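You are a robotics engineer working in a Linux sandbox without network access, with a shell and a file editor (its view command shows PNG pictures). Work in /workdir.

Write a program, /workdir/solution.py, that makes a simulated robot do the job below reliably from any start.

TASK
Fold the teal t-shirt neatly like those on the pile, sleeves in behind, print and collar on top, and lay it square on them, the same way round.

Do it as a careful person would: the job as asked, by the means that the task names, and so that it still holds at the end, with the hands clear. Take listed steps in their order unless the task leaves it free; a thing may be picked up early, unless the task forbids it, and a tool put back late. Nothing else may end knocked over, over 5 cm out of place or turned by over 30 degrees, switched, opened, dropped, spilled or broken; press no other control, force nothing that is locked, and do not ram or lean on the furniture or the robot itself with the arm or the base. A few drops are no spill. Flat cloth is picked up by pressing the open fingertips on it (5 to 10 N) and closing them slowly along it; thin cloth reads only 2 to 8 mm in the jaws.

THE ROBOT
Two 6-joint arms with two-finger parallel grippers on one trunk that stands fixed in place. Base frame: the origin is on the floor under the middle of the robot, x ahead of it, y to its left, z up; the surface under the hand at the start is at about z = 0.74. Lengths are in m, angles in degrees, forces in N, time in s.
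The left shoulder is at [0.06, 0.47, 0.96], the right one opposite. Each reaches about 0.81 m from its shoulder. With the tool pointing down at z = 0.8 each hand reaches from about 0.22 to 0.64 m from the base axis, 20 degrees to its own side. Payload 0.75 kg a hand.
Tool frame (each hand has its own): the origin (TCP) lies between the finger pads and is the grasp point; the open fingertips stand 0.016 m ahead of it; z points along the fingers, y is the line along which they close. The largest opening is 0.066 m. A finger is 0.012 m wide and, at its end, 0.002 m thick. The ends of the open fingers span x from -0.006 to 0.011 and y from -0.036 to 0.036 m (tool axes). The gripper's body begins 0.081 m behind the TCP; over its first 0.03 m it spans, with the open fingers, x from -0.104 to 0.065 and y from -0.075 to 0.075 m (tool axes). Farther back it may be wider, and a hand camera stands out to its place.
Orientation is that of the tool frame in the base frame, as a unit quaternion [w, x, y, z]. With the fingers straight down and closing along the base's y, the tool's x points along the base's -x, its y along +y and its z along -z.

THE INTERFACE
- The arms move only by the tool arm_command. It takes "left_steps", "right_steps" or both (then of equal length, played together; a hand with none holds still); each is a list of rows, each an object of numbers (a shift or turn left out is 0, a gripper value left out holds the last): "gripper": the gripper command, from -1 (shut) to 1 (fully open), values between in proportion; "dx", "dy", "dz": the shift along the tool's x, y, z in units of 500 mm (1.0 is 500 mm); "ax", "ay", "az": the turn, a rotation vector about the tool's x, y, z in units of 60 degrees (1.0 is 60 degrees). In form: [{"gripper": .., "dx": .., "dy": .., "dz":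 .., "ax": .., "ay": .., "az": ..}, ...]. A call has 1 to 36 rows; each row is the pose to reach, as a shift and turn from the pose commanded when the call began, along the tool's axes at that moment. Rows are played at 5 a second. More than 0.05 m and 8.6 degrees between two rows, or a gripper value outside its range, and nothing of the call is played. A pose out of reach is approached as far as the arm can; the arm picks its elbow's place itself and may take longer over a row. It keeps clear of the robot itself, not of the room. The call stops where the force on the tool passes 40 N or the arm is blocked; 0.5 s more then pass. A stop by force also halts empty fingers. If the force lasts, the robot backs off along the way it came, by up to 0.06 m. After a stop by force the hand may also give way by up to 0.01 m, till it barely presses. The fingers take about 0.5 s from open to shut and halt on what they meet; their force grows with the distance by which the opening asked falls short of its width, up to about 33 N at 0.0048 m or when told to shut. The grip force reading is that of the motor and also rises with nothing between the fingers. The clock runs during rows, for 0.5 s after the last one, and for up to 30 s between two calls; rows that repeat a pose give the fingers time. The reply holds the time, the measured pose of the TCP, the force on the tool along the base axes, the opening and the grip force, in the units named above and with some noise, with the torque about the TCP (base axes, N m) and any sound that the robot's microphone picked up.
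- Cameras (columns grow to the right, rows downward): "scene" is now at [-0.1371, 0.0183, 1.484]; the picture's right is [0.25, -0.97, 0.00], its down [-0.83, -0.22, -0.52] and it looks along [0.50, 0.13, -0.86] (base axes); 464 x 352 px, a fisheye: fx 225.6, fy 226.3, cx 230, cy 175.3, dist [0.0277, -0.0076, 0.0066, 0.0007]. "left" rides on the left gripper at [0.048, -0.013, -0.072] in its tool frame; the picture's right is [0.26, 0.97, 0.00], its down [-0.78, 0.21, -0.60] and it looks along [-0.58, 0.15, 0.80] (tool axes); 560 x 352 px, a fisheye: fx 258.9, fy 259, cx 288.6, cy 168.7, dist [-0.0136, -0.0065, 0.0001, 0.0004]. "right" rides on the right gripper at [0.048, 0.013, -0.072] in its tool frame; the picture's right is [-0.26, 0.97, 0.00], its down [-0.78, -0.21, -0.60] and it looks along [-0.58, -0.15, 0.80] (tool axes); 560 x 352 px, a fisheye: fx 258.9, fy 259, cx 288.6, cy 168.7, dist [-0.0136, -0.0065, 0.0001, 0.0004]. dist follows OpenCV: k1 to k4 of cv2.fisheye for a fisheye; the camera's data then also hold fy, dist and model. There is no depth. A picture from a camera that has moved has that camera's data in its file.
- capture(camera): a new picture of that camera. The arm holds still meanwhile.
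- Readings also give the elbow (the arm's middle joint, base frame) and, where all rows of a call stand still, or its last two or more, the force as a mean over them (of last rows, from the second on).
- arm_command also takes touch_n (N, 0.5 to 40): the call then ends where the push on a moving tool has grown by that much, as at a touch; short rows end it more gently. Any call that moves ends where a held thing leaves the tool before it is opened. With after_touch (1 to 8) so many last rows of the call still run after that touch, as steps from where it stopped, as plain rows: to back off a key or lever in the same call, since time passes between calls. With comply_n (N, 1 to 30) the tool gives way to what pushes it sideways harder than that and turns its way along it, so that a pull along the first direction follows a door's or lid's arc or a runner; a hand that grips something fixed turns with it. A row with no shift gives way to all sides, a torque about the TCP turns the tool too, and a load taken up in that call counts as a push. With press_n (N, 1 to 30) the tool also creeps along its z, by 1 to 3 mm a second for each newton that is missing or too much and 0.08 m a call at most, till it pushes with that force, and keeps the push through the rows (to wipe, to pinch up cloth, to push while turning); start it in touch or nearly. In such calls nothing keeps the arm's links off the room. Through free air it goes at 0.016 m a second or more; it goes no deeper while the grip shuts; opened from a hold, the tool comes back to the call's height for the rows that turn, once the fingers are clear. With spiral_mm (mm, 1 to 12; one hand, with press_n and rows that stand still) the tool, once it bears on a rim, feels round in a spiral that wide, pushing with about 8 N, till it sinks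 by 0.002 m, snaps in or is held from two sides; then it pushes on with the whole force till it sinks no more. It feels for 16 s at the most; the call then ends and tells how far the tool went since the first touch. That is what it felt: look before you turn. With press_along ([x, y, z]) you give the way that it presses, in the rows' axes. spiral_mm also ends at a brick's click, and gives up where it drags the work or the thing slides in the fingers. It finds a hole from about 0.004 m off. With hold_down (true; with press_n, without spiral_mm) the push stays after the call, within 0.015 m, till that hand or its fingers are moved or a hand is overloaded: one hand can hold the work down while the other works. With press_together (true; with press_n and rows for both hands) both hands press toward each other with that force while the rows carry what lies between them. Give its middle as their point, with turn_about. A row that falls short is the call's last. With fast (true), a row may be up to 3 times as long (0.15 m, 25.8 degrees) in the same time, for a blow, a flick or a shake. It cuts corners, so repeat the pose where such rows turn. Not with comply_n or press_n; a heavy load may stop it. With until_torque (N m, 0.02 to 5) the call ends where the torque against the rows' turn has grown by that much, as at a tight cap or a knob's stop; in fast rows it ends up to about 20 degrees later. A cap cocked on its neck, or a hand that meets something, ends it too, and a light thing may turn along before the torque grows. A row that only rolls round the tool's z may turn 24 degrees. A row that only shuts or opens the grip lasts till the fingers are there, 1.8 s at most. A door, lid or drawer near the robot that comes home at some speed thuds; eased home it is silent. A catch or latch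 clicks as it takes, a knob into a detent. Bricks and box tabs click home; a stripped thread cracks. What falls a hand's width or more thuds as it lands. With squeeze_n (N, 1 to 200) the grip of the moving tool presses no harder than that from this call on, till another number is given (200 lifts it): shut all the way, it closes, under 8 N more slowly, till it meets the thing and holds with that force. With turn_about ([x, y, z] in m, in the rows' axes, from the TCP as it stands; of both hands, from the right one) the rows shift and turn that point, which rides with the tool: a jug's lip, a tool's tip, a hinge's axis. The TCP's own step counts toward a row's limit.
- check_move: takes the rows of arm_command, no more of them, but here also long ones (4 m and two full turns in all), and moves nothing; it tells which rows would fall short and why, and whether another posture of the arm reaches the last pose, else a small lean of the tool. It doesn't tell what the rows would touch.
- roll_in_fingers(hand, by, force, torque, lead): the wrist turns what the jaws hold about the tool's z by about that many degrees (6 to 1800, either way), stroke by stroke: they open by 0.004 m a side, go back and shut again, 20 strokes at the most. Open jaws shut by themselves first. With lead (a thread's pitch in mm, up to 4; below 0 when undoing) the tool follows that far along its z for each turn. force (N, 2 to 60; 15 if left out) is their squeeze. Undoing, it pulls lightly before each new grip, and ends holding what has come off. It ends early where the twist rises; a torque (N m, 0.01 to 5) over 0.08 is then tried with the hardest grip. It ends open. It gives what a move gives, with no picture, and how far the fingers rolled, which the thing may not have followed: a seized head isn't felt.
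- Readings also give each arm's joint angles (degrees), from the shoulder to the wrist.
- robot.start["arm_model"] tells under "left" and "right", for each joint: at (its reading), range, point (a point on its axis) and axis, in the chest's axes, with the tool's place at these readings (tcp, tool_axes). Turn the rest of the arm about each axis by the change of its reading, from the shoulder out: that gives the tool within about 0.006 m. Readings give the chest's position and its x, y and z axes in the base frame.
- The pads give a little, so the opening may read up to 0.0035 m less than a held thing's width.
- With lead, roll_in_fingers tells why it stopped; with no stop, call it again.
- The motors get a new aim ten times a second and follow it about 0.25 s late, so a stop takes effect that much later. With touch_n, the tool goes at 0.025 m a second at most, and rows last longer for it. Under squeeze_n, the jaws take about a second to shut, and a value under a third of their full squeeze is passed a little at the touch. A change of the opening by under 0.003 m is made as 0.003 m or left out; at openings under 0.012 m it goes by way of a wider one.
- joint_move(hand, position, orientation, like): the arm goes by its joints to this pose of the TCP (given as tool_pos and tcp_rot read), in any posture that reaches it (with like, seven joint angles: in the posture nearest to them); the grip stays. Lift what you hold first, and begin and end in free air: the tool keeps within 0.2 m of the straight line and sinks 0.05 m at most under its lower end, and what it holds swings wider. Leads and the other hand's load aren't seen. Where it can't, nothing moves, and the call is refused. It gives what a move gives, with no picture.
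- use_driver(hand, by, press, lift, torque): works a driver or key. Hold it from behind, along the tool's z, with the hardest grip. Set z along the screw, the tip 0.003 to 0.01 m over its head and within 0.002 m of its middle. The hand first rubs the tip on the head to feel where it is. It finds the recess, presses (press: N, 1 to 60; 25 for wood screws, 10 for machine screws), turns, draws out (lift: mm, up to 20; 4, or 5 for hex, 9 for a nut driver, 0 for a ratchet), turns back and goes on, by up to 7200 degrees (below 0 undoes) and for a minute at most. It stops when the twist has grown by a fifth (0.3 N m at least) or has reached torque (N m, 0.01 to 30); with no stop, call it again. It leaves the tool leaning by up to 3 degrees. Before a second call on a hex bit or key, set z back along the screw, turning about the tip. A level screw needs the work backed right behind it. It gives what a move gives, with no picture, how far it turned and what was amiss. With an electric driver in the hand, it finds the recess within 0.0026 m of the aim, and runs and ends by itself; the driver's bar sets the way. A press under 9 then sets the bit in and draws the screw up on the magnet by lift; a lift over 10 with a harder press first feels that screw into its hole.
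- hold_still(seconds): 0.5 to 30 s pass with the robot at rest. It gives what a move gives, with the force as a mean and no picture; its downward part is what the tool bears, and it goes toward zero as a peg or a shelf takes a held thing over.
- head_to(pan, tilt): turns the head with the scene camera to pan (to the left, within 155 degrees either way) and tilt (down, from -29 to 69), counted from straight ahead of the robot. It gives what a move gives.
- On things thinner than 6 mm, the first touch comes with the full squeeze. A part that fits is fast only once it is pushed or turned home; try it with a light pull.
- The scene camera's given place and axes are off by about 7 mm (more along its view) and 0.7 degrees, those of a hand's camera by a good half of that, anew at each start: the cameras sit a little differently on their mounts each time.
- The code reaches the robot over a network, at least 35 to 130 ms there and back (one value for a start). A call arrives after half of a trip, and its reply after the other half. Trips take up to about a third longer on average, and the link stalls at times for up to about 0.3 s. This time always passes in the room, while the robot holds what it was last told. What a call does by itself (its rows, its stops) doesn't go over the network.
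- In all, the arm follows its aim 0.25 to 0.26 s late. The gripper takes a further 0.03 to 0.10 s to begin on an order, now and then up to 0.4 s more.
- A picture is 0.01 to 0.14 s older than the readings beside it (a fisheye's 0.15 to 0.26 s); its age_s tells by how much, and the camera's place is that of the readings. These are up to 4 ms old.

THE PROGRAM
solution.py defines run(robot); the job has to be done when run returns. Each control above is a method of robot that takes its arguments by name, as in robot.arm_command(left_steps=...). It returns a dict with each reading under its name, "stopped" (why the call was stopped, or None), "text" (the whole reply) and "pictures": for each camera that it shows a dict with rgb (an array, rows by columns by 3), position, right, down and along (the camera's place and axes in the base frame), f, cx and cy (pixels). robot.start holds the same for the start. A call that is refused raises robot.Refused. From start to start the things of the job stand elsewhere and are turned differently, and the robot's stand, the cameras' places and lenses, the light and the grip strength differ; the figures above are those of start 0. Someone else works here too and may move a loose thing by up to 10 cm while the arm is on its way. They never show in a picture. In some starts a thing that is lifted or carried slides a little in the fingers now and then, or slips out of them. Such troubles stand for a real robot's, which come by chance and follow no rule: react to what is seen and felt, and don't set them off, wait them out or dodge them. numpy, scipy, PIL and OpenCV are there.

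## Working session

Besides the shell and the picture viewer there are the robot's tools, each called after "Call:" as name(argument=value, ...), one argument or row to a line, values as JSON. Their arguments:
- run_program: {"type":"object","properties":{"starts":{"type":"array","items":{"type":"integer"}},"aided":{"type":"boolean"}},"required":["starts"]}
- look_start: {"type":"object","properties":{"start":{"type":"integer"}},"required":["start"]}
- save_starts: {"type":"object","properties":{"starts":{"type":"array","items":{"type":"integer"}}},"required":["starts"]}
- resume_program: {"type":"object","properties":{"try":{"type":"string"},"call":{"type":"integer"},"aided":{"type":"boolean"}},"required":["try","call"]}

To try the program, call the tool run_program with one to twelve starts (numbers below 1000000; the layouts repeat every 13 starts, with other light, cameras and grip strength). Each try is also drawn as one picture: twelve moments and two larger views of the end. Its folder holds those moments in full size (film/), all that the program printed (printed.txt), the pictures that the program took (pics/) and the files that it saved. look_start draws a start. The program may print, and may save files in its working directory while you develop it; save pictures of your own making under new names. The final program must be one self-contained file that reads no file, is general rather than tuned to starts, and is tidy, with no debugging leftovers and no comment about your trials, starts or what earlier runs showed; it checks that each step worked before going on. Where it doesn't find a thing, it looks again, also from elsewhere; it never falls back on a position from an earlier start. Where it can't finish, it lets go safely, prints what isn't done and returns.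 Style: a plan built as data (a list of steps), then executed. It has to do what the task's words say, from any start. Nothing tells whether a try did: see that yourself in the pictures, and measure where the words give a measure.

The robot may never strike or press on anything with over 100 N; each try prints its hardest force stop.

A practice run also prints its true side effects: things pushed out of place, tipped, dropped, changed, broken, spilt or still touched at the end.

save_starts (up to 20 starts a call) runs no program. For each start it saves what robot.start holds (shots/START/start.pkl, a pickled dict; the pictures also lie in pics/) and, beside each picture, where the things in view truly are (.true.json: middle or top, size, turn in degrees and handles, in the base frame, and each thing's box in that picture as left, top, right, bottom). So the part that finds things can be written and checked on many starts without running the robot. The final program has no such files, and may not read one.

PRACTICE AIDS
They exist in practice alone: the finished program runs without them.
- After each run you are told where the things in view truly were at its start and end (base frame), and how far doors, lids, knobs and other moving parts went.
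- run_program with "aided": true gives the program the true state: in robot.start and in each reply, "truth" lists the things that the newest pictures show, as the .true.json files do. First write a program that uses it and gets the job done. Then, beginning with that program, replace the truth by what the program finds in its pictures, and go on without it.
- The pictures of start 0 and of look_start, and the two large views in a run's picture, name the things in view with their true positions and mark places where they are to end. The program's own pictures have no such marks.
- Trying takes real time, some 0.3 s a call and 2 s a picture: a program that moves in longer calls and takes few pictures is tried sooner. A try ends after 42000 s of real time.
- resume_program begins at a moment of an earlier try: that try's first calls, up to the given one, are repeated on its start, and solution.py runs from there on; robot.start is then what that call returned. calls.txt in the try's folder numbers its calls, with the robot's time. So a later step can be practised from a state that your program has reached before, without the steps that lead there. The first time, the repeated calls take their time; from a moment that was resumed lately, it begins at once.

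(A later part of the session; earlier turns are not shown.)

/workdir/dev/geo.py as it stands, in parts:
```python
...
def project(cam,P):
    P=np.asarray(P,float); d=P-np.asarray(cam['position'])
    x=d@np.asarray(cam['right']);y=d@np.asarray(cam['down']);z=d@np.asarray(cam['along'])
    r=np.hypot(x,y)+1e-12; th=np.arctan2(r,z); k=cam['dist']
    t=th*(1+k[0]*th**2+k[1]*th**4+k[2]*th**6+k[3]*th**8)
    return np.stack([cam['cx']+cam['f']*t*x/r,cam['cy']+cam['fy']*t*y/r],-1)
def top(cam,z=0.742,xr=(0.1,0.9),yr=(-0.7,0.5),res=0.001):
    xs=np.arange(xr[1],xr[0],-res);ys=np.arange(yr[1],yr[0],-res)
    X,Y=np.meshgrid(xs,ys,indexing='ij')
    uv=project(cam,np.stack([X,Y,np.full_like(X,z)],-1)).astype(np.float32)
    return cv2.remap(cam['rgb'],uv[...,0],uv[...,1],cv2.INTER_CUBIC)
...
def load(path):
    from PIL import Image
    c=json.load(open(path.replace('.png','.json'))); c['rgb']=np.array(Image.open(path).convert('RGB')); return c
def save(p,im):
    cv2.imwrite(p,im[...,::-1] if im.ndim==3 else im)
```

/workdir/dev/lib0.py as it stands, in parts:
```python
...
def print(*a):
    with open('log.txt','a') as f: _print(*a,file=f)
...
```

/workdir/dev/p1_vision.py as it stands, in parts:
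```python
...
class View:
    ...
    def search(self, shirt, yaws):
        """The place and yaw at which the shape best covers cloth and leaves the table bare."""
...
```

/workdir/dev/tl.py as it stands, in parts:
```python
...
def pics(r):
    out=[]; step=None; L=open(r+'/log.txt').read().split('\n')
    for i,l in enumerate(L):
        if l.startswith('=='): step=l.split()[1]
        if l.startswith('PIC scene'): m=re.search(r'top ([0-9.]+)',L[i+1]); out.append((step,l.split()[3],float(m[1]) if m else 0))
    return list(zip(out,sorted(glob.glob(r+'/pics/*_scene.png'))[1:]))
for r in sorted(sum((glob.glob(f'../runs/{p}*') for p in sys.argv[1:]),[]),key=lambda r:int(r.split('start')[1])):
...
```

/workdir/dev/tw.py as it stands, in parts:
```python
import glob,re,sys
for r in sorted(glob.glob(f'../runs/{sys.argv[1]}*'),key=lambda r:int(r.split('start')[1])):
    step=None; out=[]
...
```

View /workdir/runs/024_start312/film.png

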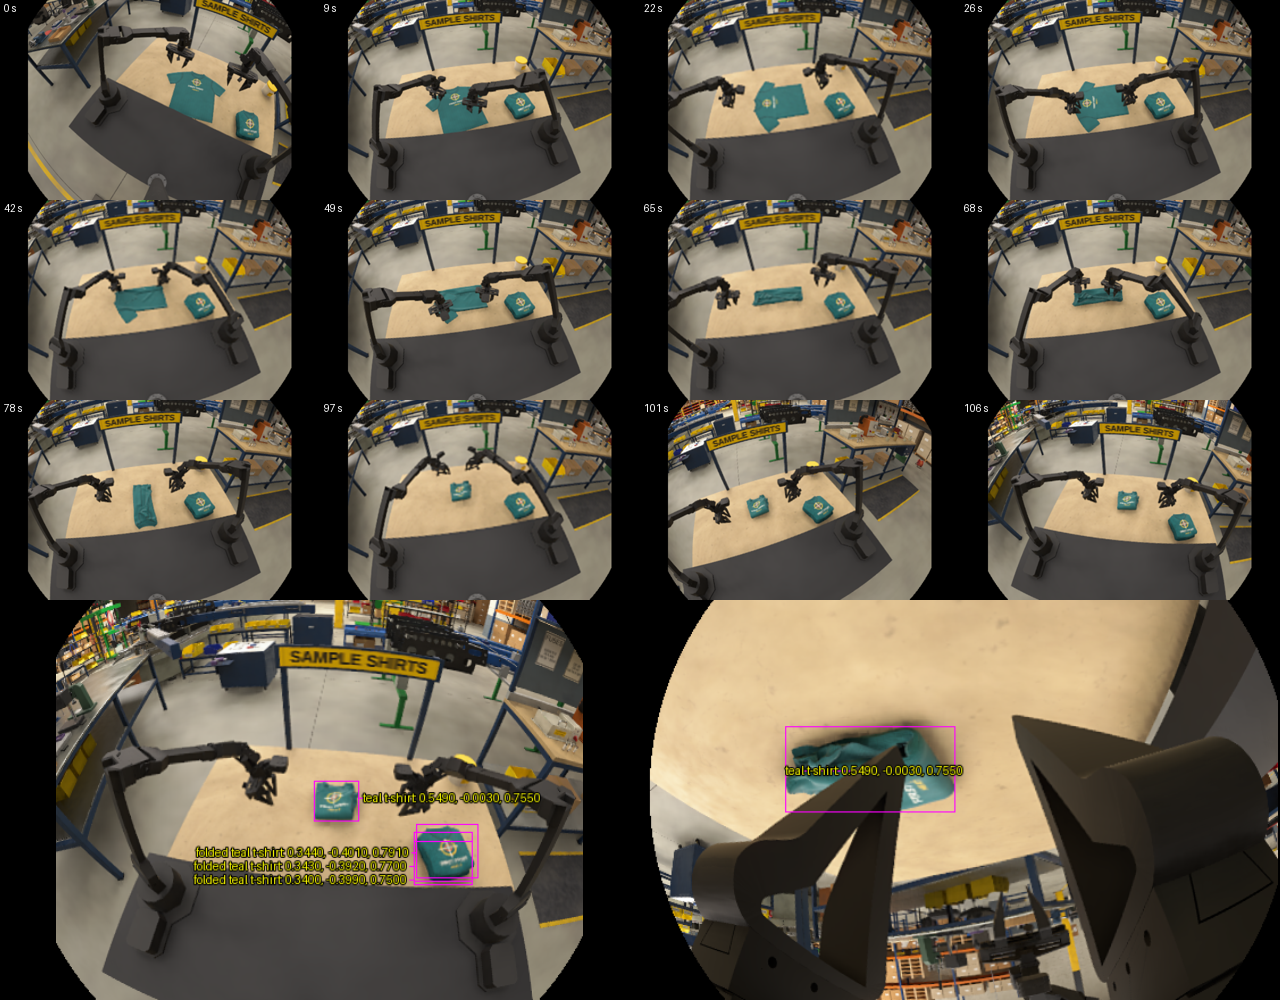

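```bash
cd /workdir/dev; cat > fu.py <<'E'
import sys,glob,os,re,json
from geo import *
# fu.py RUN cols: last scene picture of unaided runs in the pile's axes; camera offset from the pile in the first look
PILES={0:(0.344,-0.401,-78),1:(0.348,-0.386,-84),2:(0.357,-0.362,-79),3:(0.453,-0.484,-112),4:(0.367,-0.467,-102),5:(0.38,-0.409,-60),6:(0.366,-0.437,-110),7:(0.346,-0.446,-72),8:(0.363,-0.419,-71),10:(0.351,-0.337,-114),11:(0.517,-0.494,-90),12:(0.337,-0.327,-72)}
t=[t for t in json.load(open('../shots/9/pics/000_scene.true.json'))['things'] if t['name'].startswith('folded')]; t=max(t,key=lambda t:t['centre'][2]); PILES[9]=(*t['centre'][:2],t['yaw'])
cols=int(sys.argv[2]); res=float(os.environ.get('RES',0.0012)); h=0.15; ims=[]
def rect(c,ctr,a,z,res,h):
    u=np.array([np.cos(a),np.sin(a),0]); v=np.array([-u[1],u[0],0]); g=np.arange(h,-h,-res)
    uv=project(c,np.array([*ctr,z])+g[:,None,None]*u+g[None,:,None]*v).astype(np.float32); return cv2.remap(c['rgb'],uv[...,0],uv[...,1],cv2.INTER_CUBIC),g
for r in sorted(glob.glob(f'../runs/{sys.argv[1]}*'),key=lambda r:int(r.split('start')[1])):
    s=int(r.split('start')[1])
    if os.environ.get('S') and str(s) not in os.environ['S'].split(','): continue
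    x,y,a=PILES[s%13]; a=np.radians(a+90); fs=sorted(glob.glob(r+'/pics/*_scene.png')); pair=[]
    for f,z in ((fs[1],0.80),(fs[-1],0.82)):
        im,g=rect(load(f),(x,y),a,z,res,h); im=np.clip(im*(225/np.percentile(im,97)),0,255).astype(np.uint8)
        px=lambda u,v:(int((h-v)/res),int((h-u)/res)); cv2.rectangle(im,px(0.0995,0.09),px(-0.0995,-0.09),(255,0,0),1); pair.append(im)
    cv2.putText(pair[0],str(s),(3,14),0,0.5,(120,0,0)); ims.append(np.vstack(pair))
while len(ims)%cols: ims.append(ims[0]*0)
save('t.png',np.vstack([np.hstack(ims[i:i+cols]) for i in range(0,len(ims),cols)]))
E
python3 fu.py 024 6
```

```text
(no output)
```

View /workdir/dev/t.png

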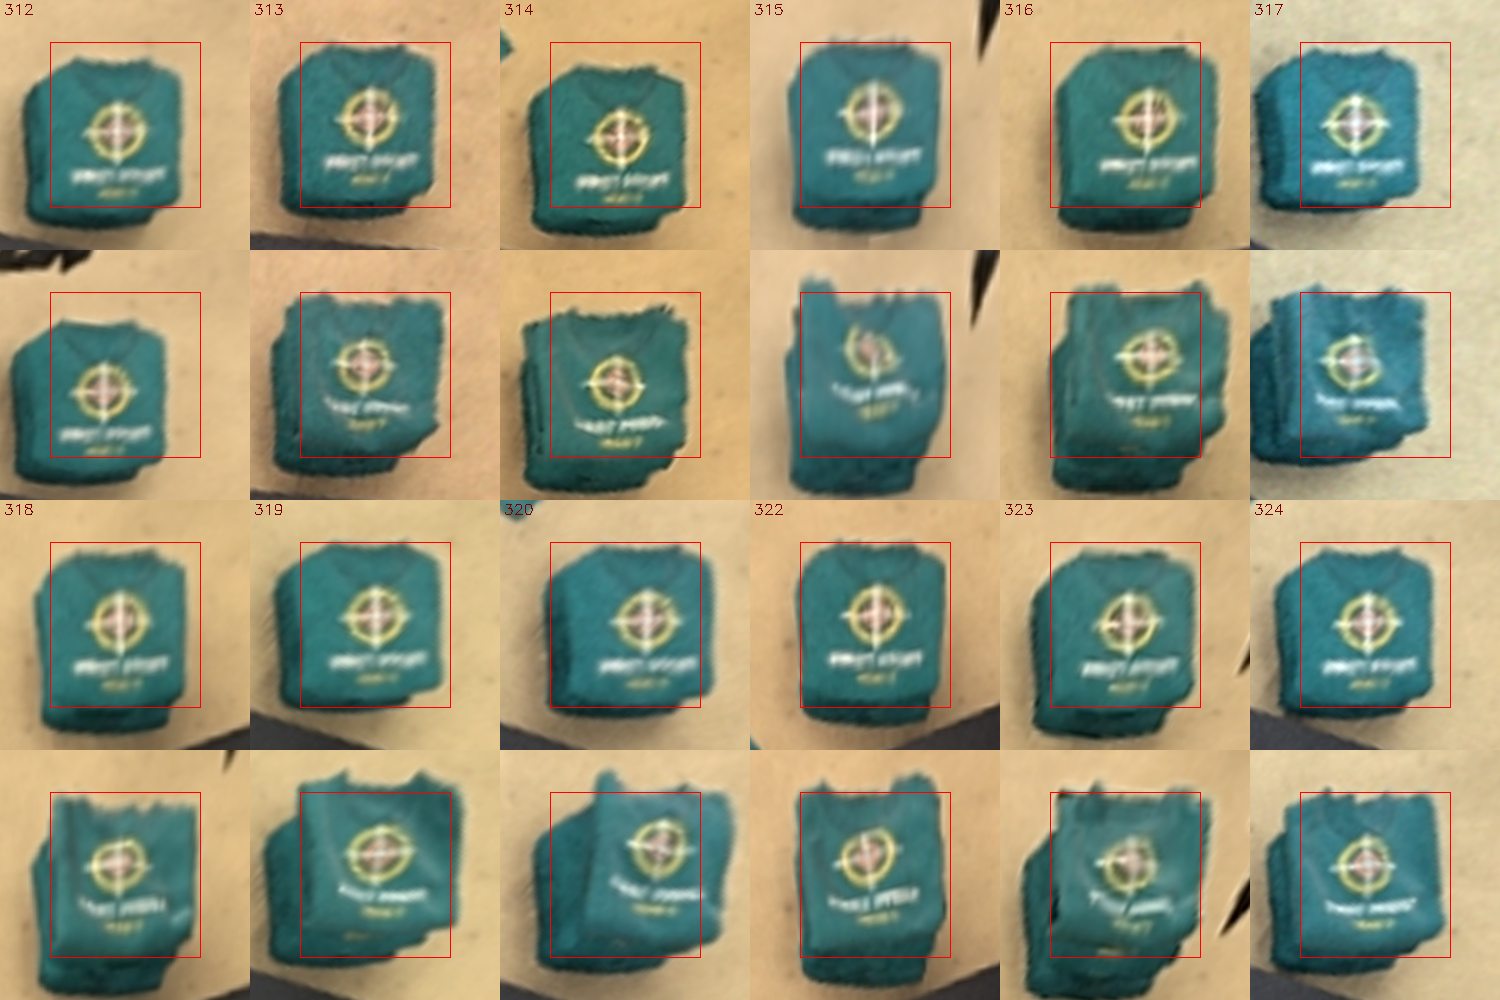

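View /workdir/runs/024_start320/film.png

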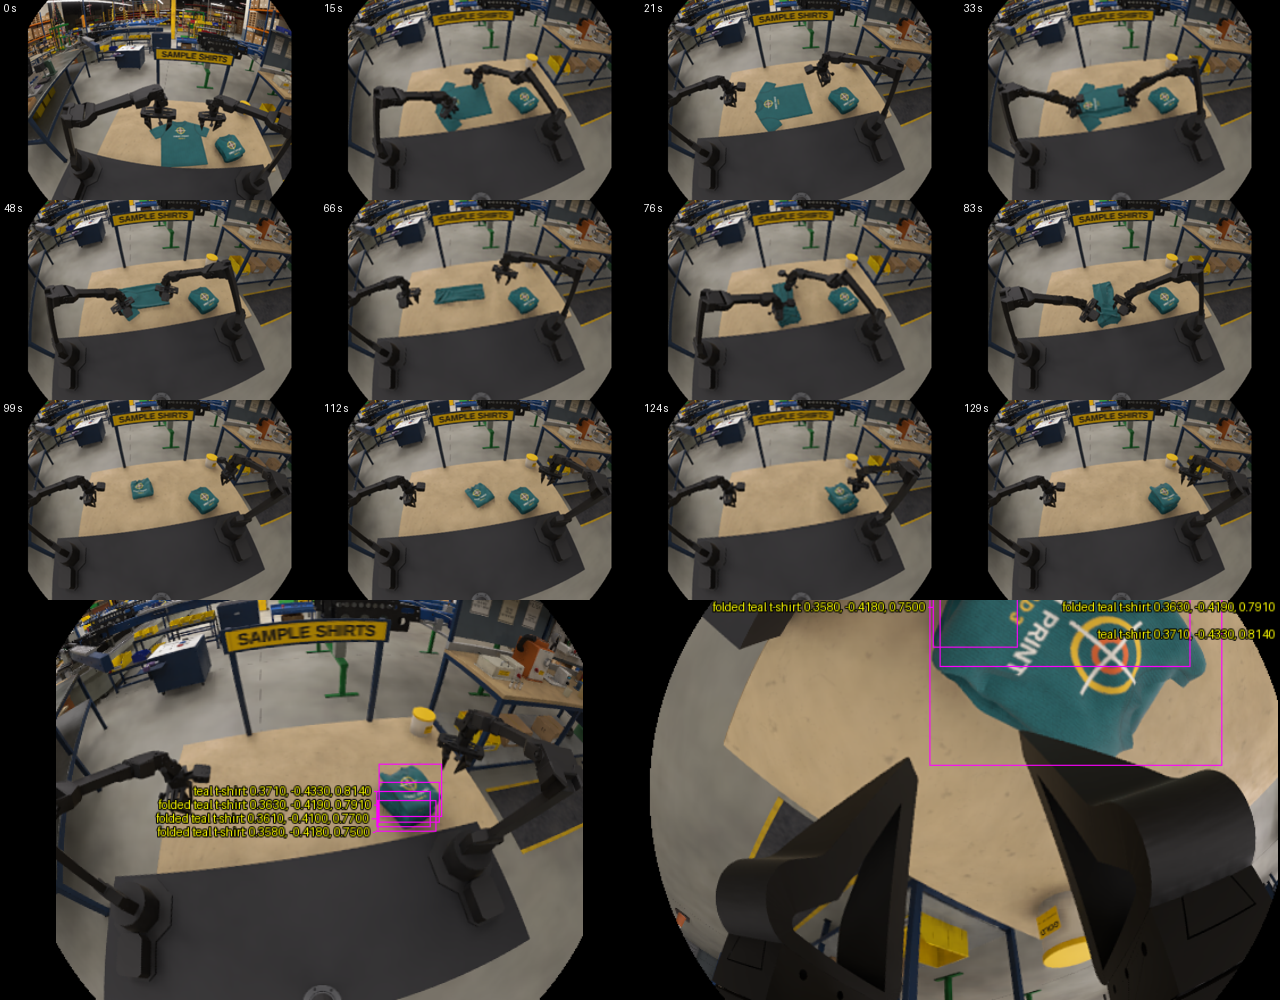

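```bash
cd /workdir/dev; RES=0.00075 H=0.135 python3 fin2.py 020 4
```

```text
143 off [20  4] pile [190 174] L [88 94 97] R [-85 -83 -82] u [ 92 -95] top 41 open 0.28
144 off [-12  17] pile [187 172] L [83 91 95] R [-91 -89 -86] u [ 92 -86] top 40 open 0.28
145 off [ -5 -12] pile [184 168] L [97 95 91] R [-75 -81 -92] u [ 99 -83] top 39 open 0.28
146 off [-24   1] pile [181 165] L [ 91  96 101] R [-74 -77 -74] u [ 91 -83] top 39 open 0.28
147 off [-8 -4] pile [191 174] L [ 91  97 103] R [-86 -85 -88] u [ 94 -91] top 39 open 0.28
148 off [-6  3] pile [185 169] L [87 83 83] R [-86 -89 -93] u [ 94 -92] top 38 open 0.28
149 off [ -4 -18] pile [193 176] L [87 91 93] R [-89 -86 -81] u [  90 -103] top 36 open 0.28
150 off [-8  7] pile [183 168] L [ 90  97 103] R [-71 -70 -71] u [ 96 -80] top 31 open 0.27
151 off [ -5 -27] pile [190 175] L [82 85 88] R [-90 -89 -92] u [ 91 -98] top 35 open 0.27
154 off [-12  -4] pile [187 171] L [88 91 91] R [-82 -79 -77] u [ 90 -92] top 33 open 0.27
155 off [16 -9] pile [192 176] L [ 93  97 100] R [-77 -84 -85] u [ 91 -95] top 36 open 0.28
```

View /workdir/dev/t.png

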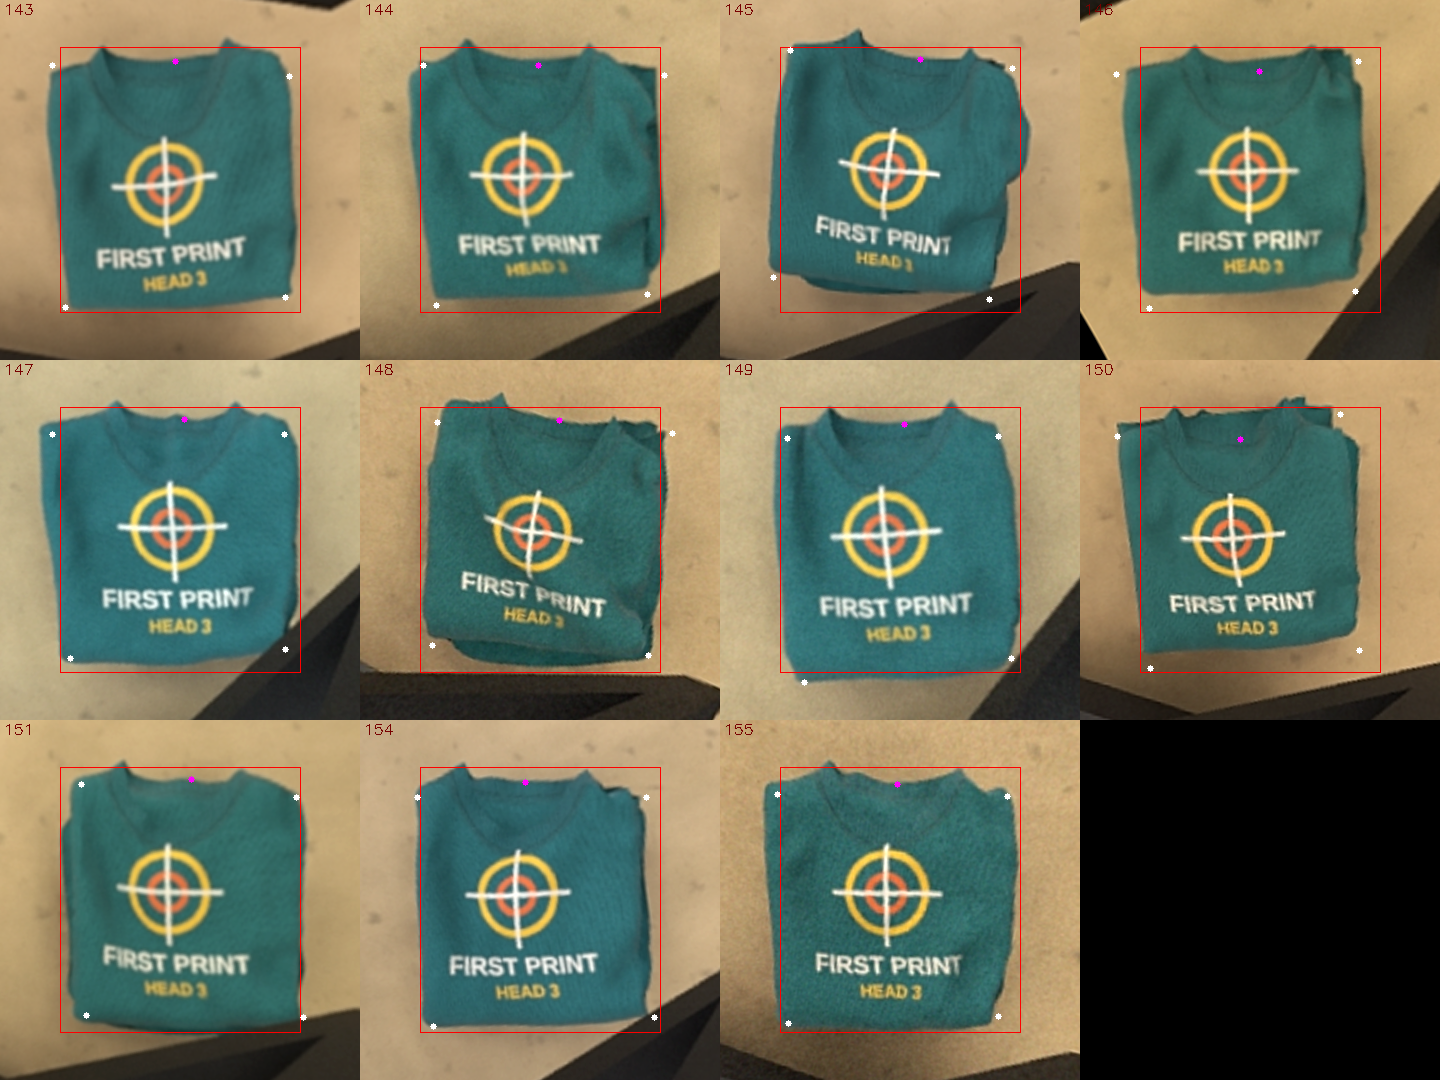

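```bash
cd /workdir/dev; python3 - <<'E'
import glob,re,json
for r in sorted(glob.glob('../runs/020*')):
    o={}; step=None
    for l in open(r+'/log.txt'):
        if l.startswith('=='): step=l.split()[1]
        if l.startswith('TRUTH'): o[step]=(round((float(re.search(r'top ([0-9.]+)',l)[1])-0.742)*1000),round((json.loads(re.search(r'mid (\[.*?\])',l)[1])[2]-0.742)*1000))
    print(r[-3:],{k[:9]:v for k,v in o.items() if k not in('expect_flat_shirt','turn_shirt')})
t=json.load(open('../shots/0/pics/000_scene.true.json'))['things']
for a in t: print({k:v for k,v in a.items() if k not in ('box',)})
E
python3 - <<'E'
import cv2,glob,numpy as np
ims=[]
for s in (313,315,316,318,319,322,323,324):
    im=cv2.imread(f'/workdir/runs/024_start{s}/film.png')[600:,640:]; ims.append(cv2.resize(im,None,fx=0.6,fy=0.6,interpolation=cv2.INTER_AREA))
cv2.imwrite('/workdir/dev/t.png',np.vstack([np.hstack(ims[:4]),np.hstack(ims[4:])]))
E
```

```text
143 {'flip_over': (19, 2), 'fold_side': (35, 5), 'turn_stri': (34, 5), 'fold_half': (40, 11), 'bring_to_': (38, 11), 'draw_on_p': (100, 71)}
144 {'flip_over': (19, 2), 'fold_side': (36, 5), 'turn_stri': (35, 5), 'fold_half': (55, 12), 'bring_to_': (44, 11), 'draw_on_p': (99, 71)}
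145 {'flip_over': (17, 2), 'fold_side': (34, 5), 'turn_stri': (33, 5), 'fold_half': (47, 12), 'bring_to_': (44, 11), 'draw_on_p': (98, 71)}
146 {'flip_over': (22, 2), 'fold_side': (25, 5), 'turn_stri': (25, 4), 'fold_half': (43, 12), 'bring_to_': (42, 11), 'draw_on_p': (98, 70)}
147 {'flip_over': (16, 2), 'fold_side': (26, 5), 'turn_stri': (26, 5), 'fold_half': (35, 11), 'bring_to_': (36, 10), 'draw_on_p': (98, 71)}
148 {'flip_over': (20, 2), 'fold_side': (34, 5), 'turn_stri': (32, 5), 'fold_half': (50, 12), 'bring_to_': (47, 11), 'draw_on_p': (97, 71)}
149 {'flip_over': (22, 3), 'fold_side': (30, 5), 'turn_stri': (30, 5), 'fold_half': (43, 11), 'bring_to_': (42, 11), 'draw_on_p': (95, 71)}
150 {'flip_over': (17, 2), 'fold_side': (32, 5), 'turn_stri': (32, 5), 'fold_half': (36, 12), 'bring_to_': (35, 11), 'draw_on_p': (90, 71)}
151 {'flip_over': (20, 3), 'fold_side': (26, 5), 'turn_stri': (26, 5), 'fold_half': (34, 11), 'bring_to_': (35, 10), 'draw_on_p': (94, 71)}
153 {'flip_over': (32, 5)}
154 {'flip_over': (23, 2), 'fold_side': (30, 5), 'turn_stri': (30, 5), 'fold_half': (31, 11), 'bring_to_': (31, 10), 'draw_on_p': (92, 70)}
155 {'flip_over': (26, 3), 'fold_side': (27, 5), 'turn_stri': (24, 5), 'fold_half': (39, 12), 'bring_to_': (38, 11), 'draw_on_p': (95, 71)}
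{'name': 'teal t-shirt', 'centre': [0.423, 0.035, 0.742], 'corners': [[0.567, -0.171, 0.743], [0.476, 0.281, 0.743], [0.192, 0.142, 0.742], [0.252, -0.153, 0.742]], 'top_z': 0.749, 'own_corners': [[0.192, 0.142, 0.742], [0.252, -0.153, 0.742], [0.567, -0.171, 0.743], [0.476, 0.281, 0.743]], 'lies_open': 1.0, 'neck': [0.599, 0.071, 0.742]}
{'name': 'folded teal t-shirt', 'centre': [0.344, -0.401, 0.791], 'size': [0.18, 0.199, 0.02], 'yaw': -78.0, 'tilt': 0, 'foot_top_z': [0.781, 0.801]}
{'name': 'folded teal t-shirt', 'centre': [0.343, -0.392, 0.77], 'size': [0.18, 0.199, 0.02], 'yaw': -76.0, 'tilt': 0, 'foot_top_z': [0.758, 0.783]}
{'name': 'folded teal t-shirt', 'centre': [0.34, -0.399, 0.75], 'size': [0.18, 0.199, 0.02], 'yaw': -79.0, 'tilt': 0, 'foot_top_z': [0.737, 0.762]}
```

View /workdir/dev/t.png

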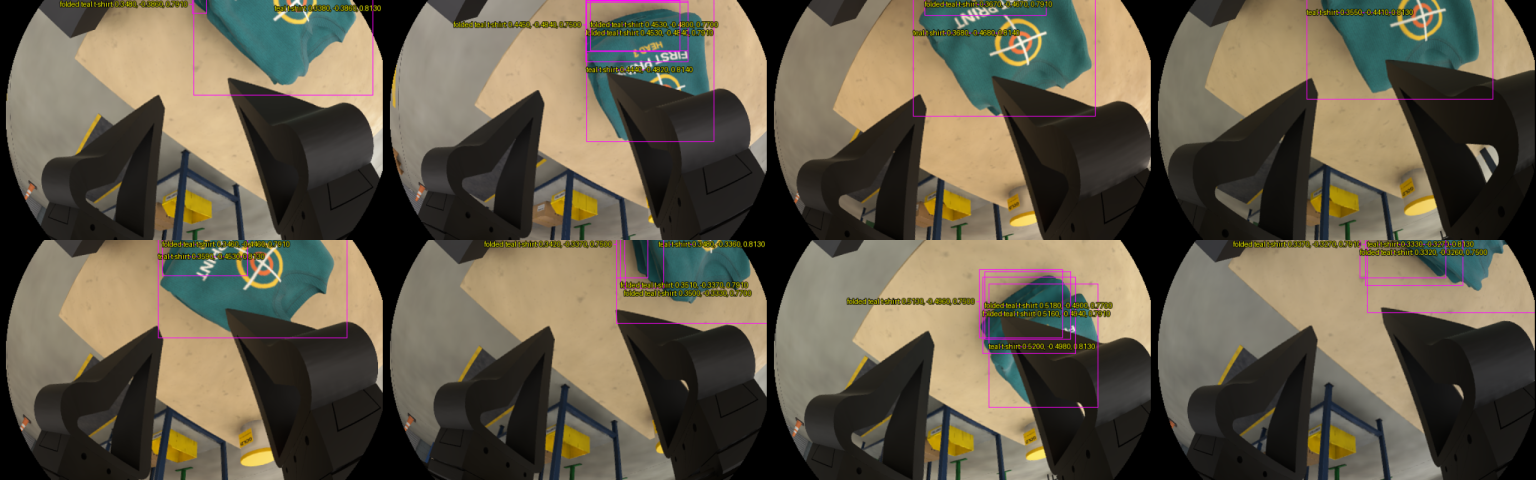

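```bash
cd /workdir/dev; cat > su.py <<'E'
import sys,glob,os,json,numpy as np,cv2
from geo import *
# su.py RUN res idx:xc:yc:h ...: n-th scene pictures of unaided runs (0 = first look), one column a run
res=float(sys.argv[2]); cols=[]
for r in sorted(glob.glob(f'../runs/{sys.argv[1]}*'),key=lambda r:int(r.split('start')[1])):
    s=r.split('start')[1]
    if os.environ.get('S') and s not in os.environ['S'].split(','): continue
    fs=sorted(glob.glob(r+'/pics/*_scene.png'))[1:]; col=[]; w=float(os.environ.get('W',0.15))
    for spec in sys.argv[3:]:
        i,x,y,h=map(float,spec.split(':')); i=int(i); im=top(load(fs[min(i,len(fs)-1)]),0.755,(x-h,x+h),(y-w,y+w),res)[:,:int(2*w/res)-1]
        col.append(np.clip(im*(235/np.percentile(im,97)),0,255).astype(np.uint8))
    cv2.putText(col[0],s,(3,14),0,0.5,(120,0,0)); cols.append(np.vstack(col))
save('t.png',np.hstack(cols))
E
for r in ../runs/024*; do ls $r/pics/*_scene.png | wc -l; done | tr '\n' ' '; W=0.13 python3 su.py 024 0.002 9:0.435:0.0:0.23 11:0.54:0:0.14
```

```text
15 18 18 18 18 18 18 18 18 20 18 18 
```

View /workdir/dev/t.png

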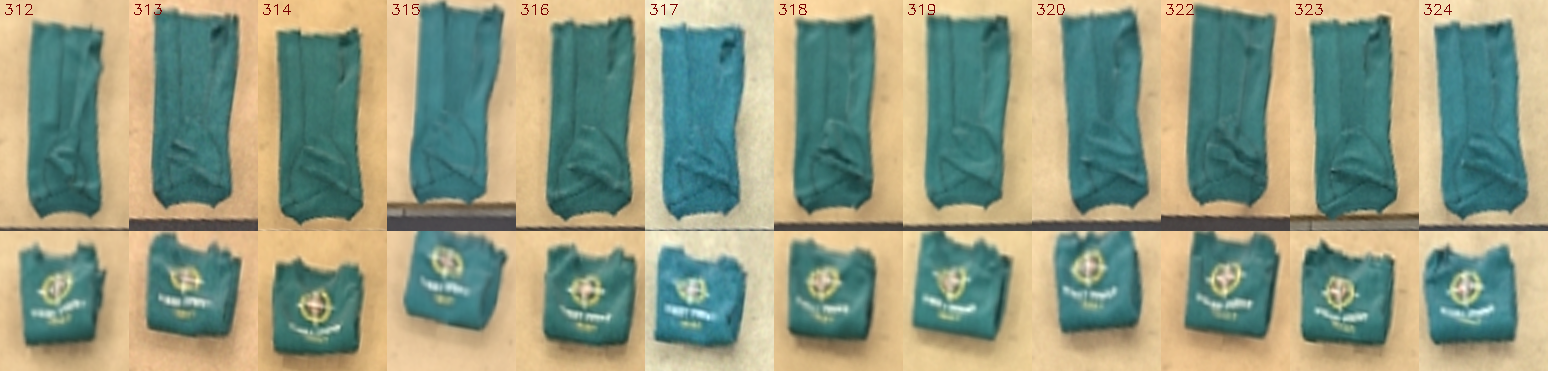

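```bash
cd /workdir/dev; cat > du.py <<'E'
import sys,glob,os,json,numpy as np,cv2
src=open('fu.py').read().split('cols=int')[0]; exec(src)
res=0.0021; rows=[]
def rect(c,ctr,a,z,us,vs):
    u=np.array([np.cos(a),np.sin(a),0]); v=np.array([-u[1],u[0],0]); gu=np.arange(*us,-res); gv=np.arange(*vs,-res)
    uv=project(c,np.array([*ctr,z])+gu[:,None,None]*u+gv[None,:,None]*v).astype(np.float32); return cv2.remap(c['rgb'],uv[...,0],uv[...,1],cv2.INTER_CUBIC)
for s in sys.argv[2].split(','):
    r=glob.glob(f'../runs/{sys.argv[1]}_start{s}')[0]; x,y,a=PILES[int(s)%13]; a=np.radians(a+90); fs=sorted(glob.glob(r+'/pics/*_scene.png')); o=[]
    for f,z,us,vs in ((fs[-4],0.76,(0.36,-0.14),(0.39,-0.14)),(fs[-2],0.82,(0.2,-0.14),(0.39,-0.14))):
        im=rect(load(f),(x,y),a,z,us,vs); im=np.clip(im*(225/np.percentile(im,97)),0,255).astype(np.uint8)
        px=lambda u,v:(int((vs[0]-v)/res),int((us[0]-u)/res)); cv2.rectangle(im,px(0.0995,0.09),px(-0.0995,-0.09),(255,0,0),1); o.append(im)
    cv2.putText(o[0],s,(3,14),0,0.5,(120,0,0)); rows.append(np.vstack(o))
n=6; rows+=[rows[0]*0]*(-len(rows)%n)
save('t.png',np.vstack([np.hstack(rows[i:i+n]) for i in range(0,len(rows),n)]))
E
python3 du.py 024 313,318,319,320,323,324
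```

```text
(no output)
```

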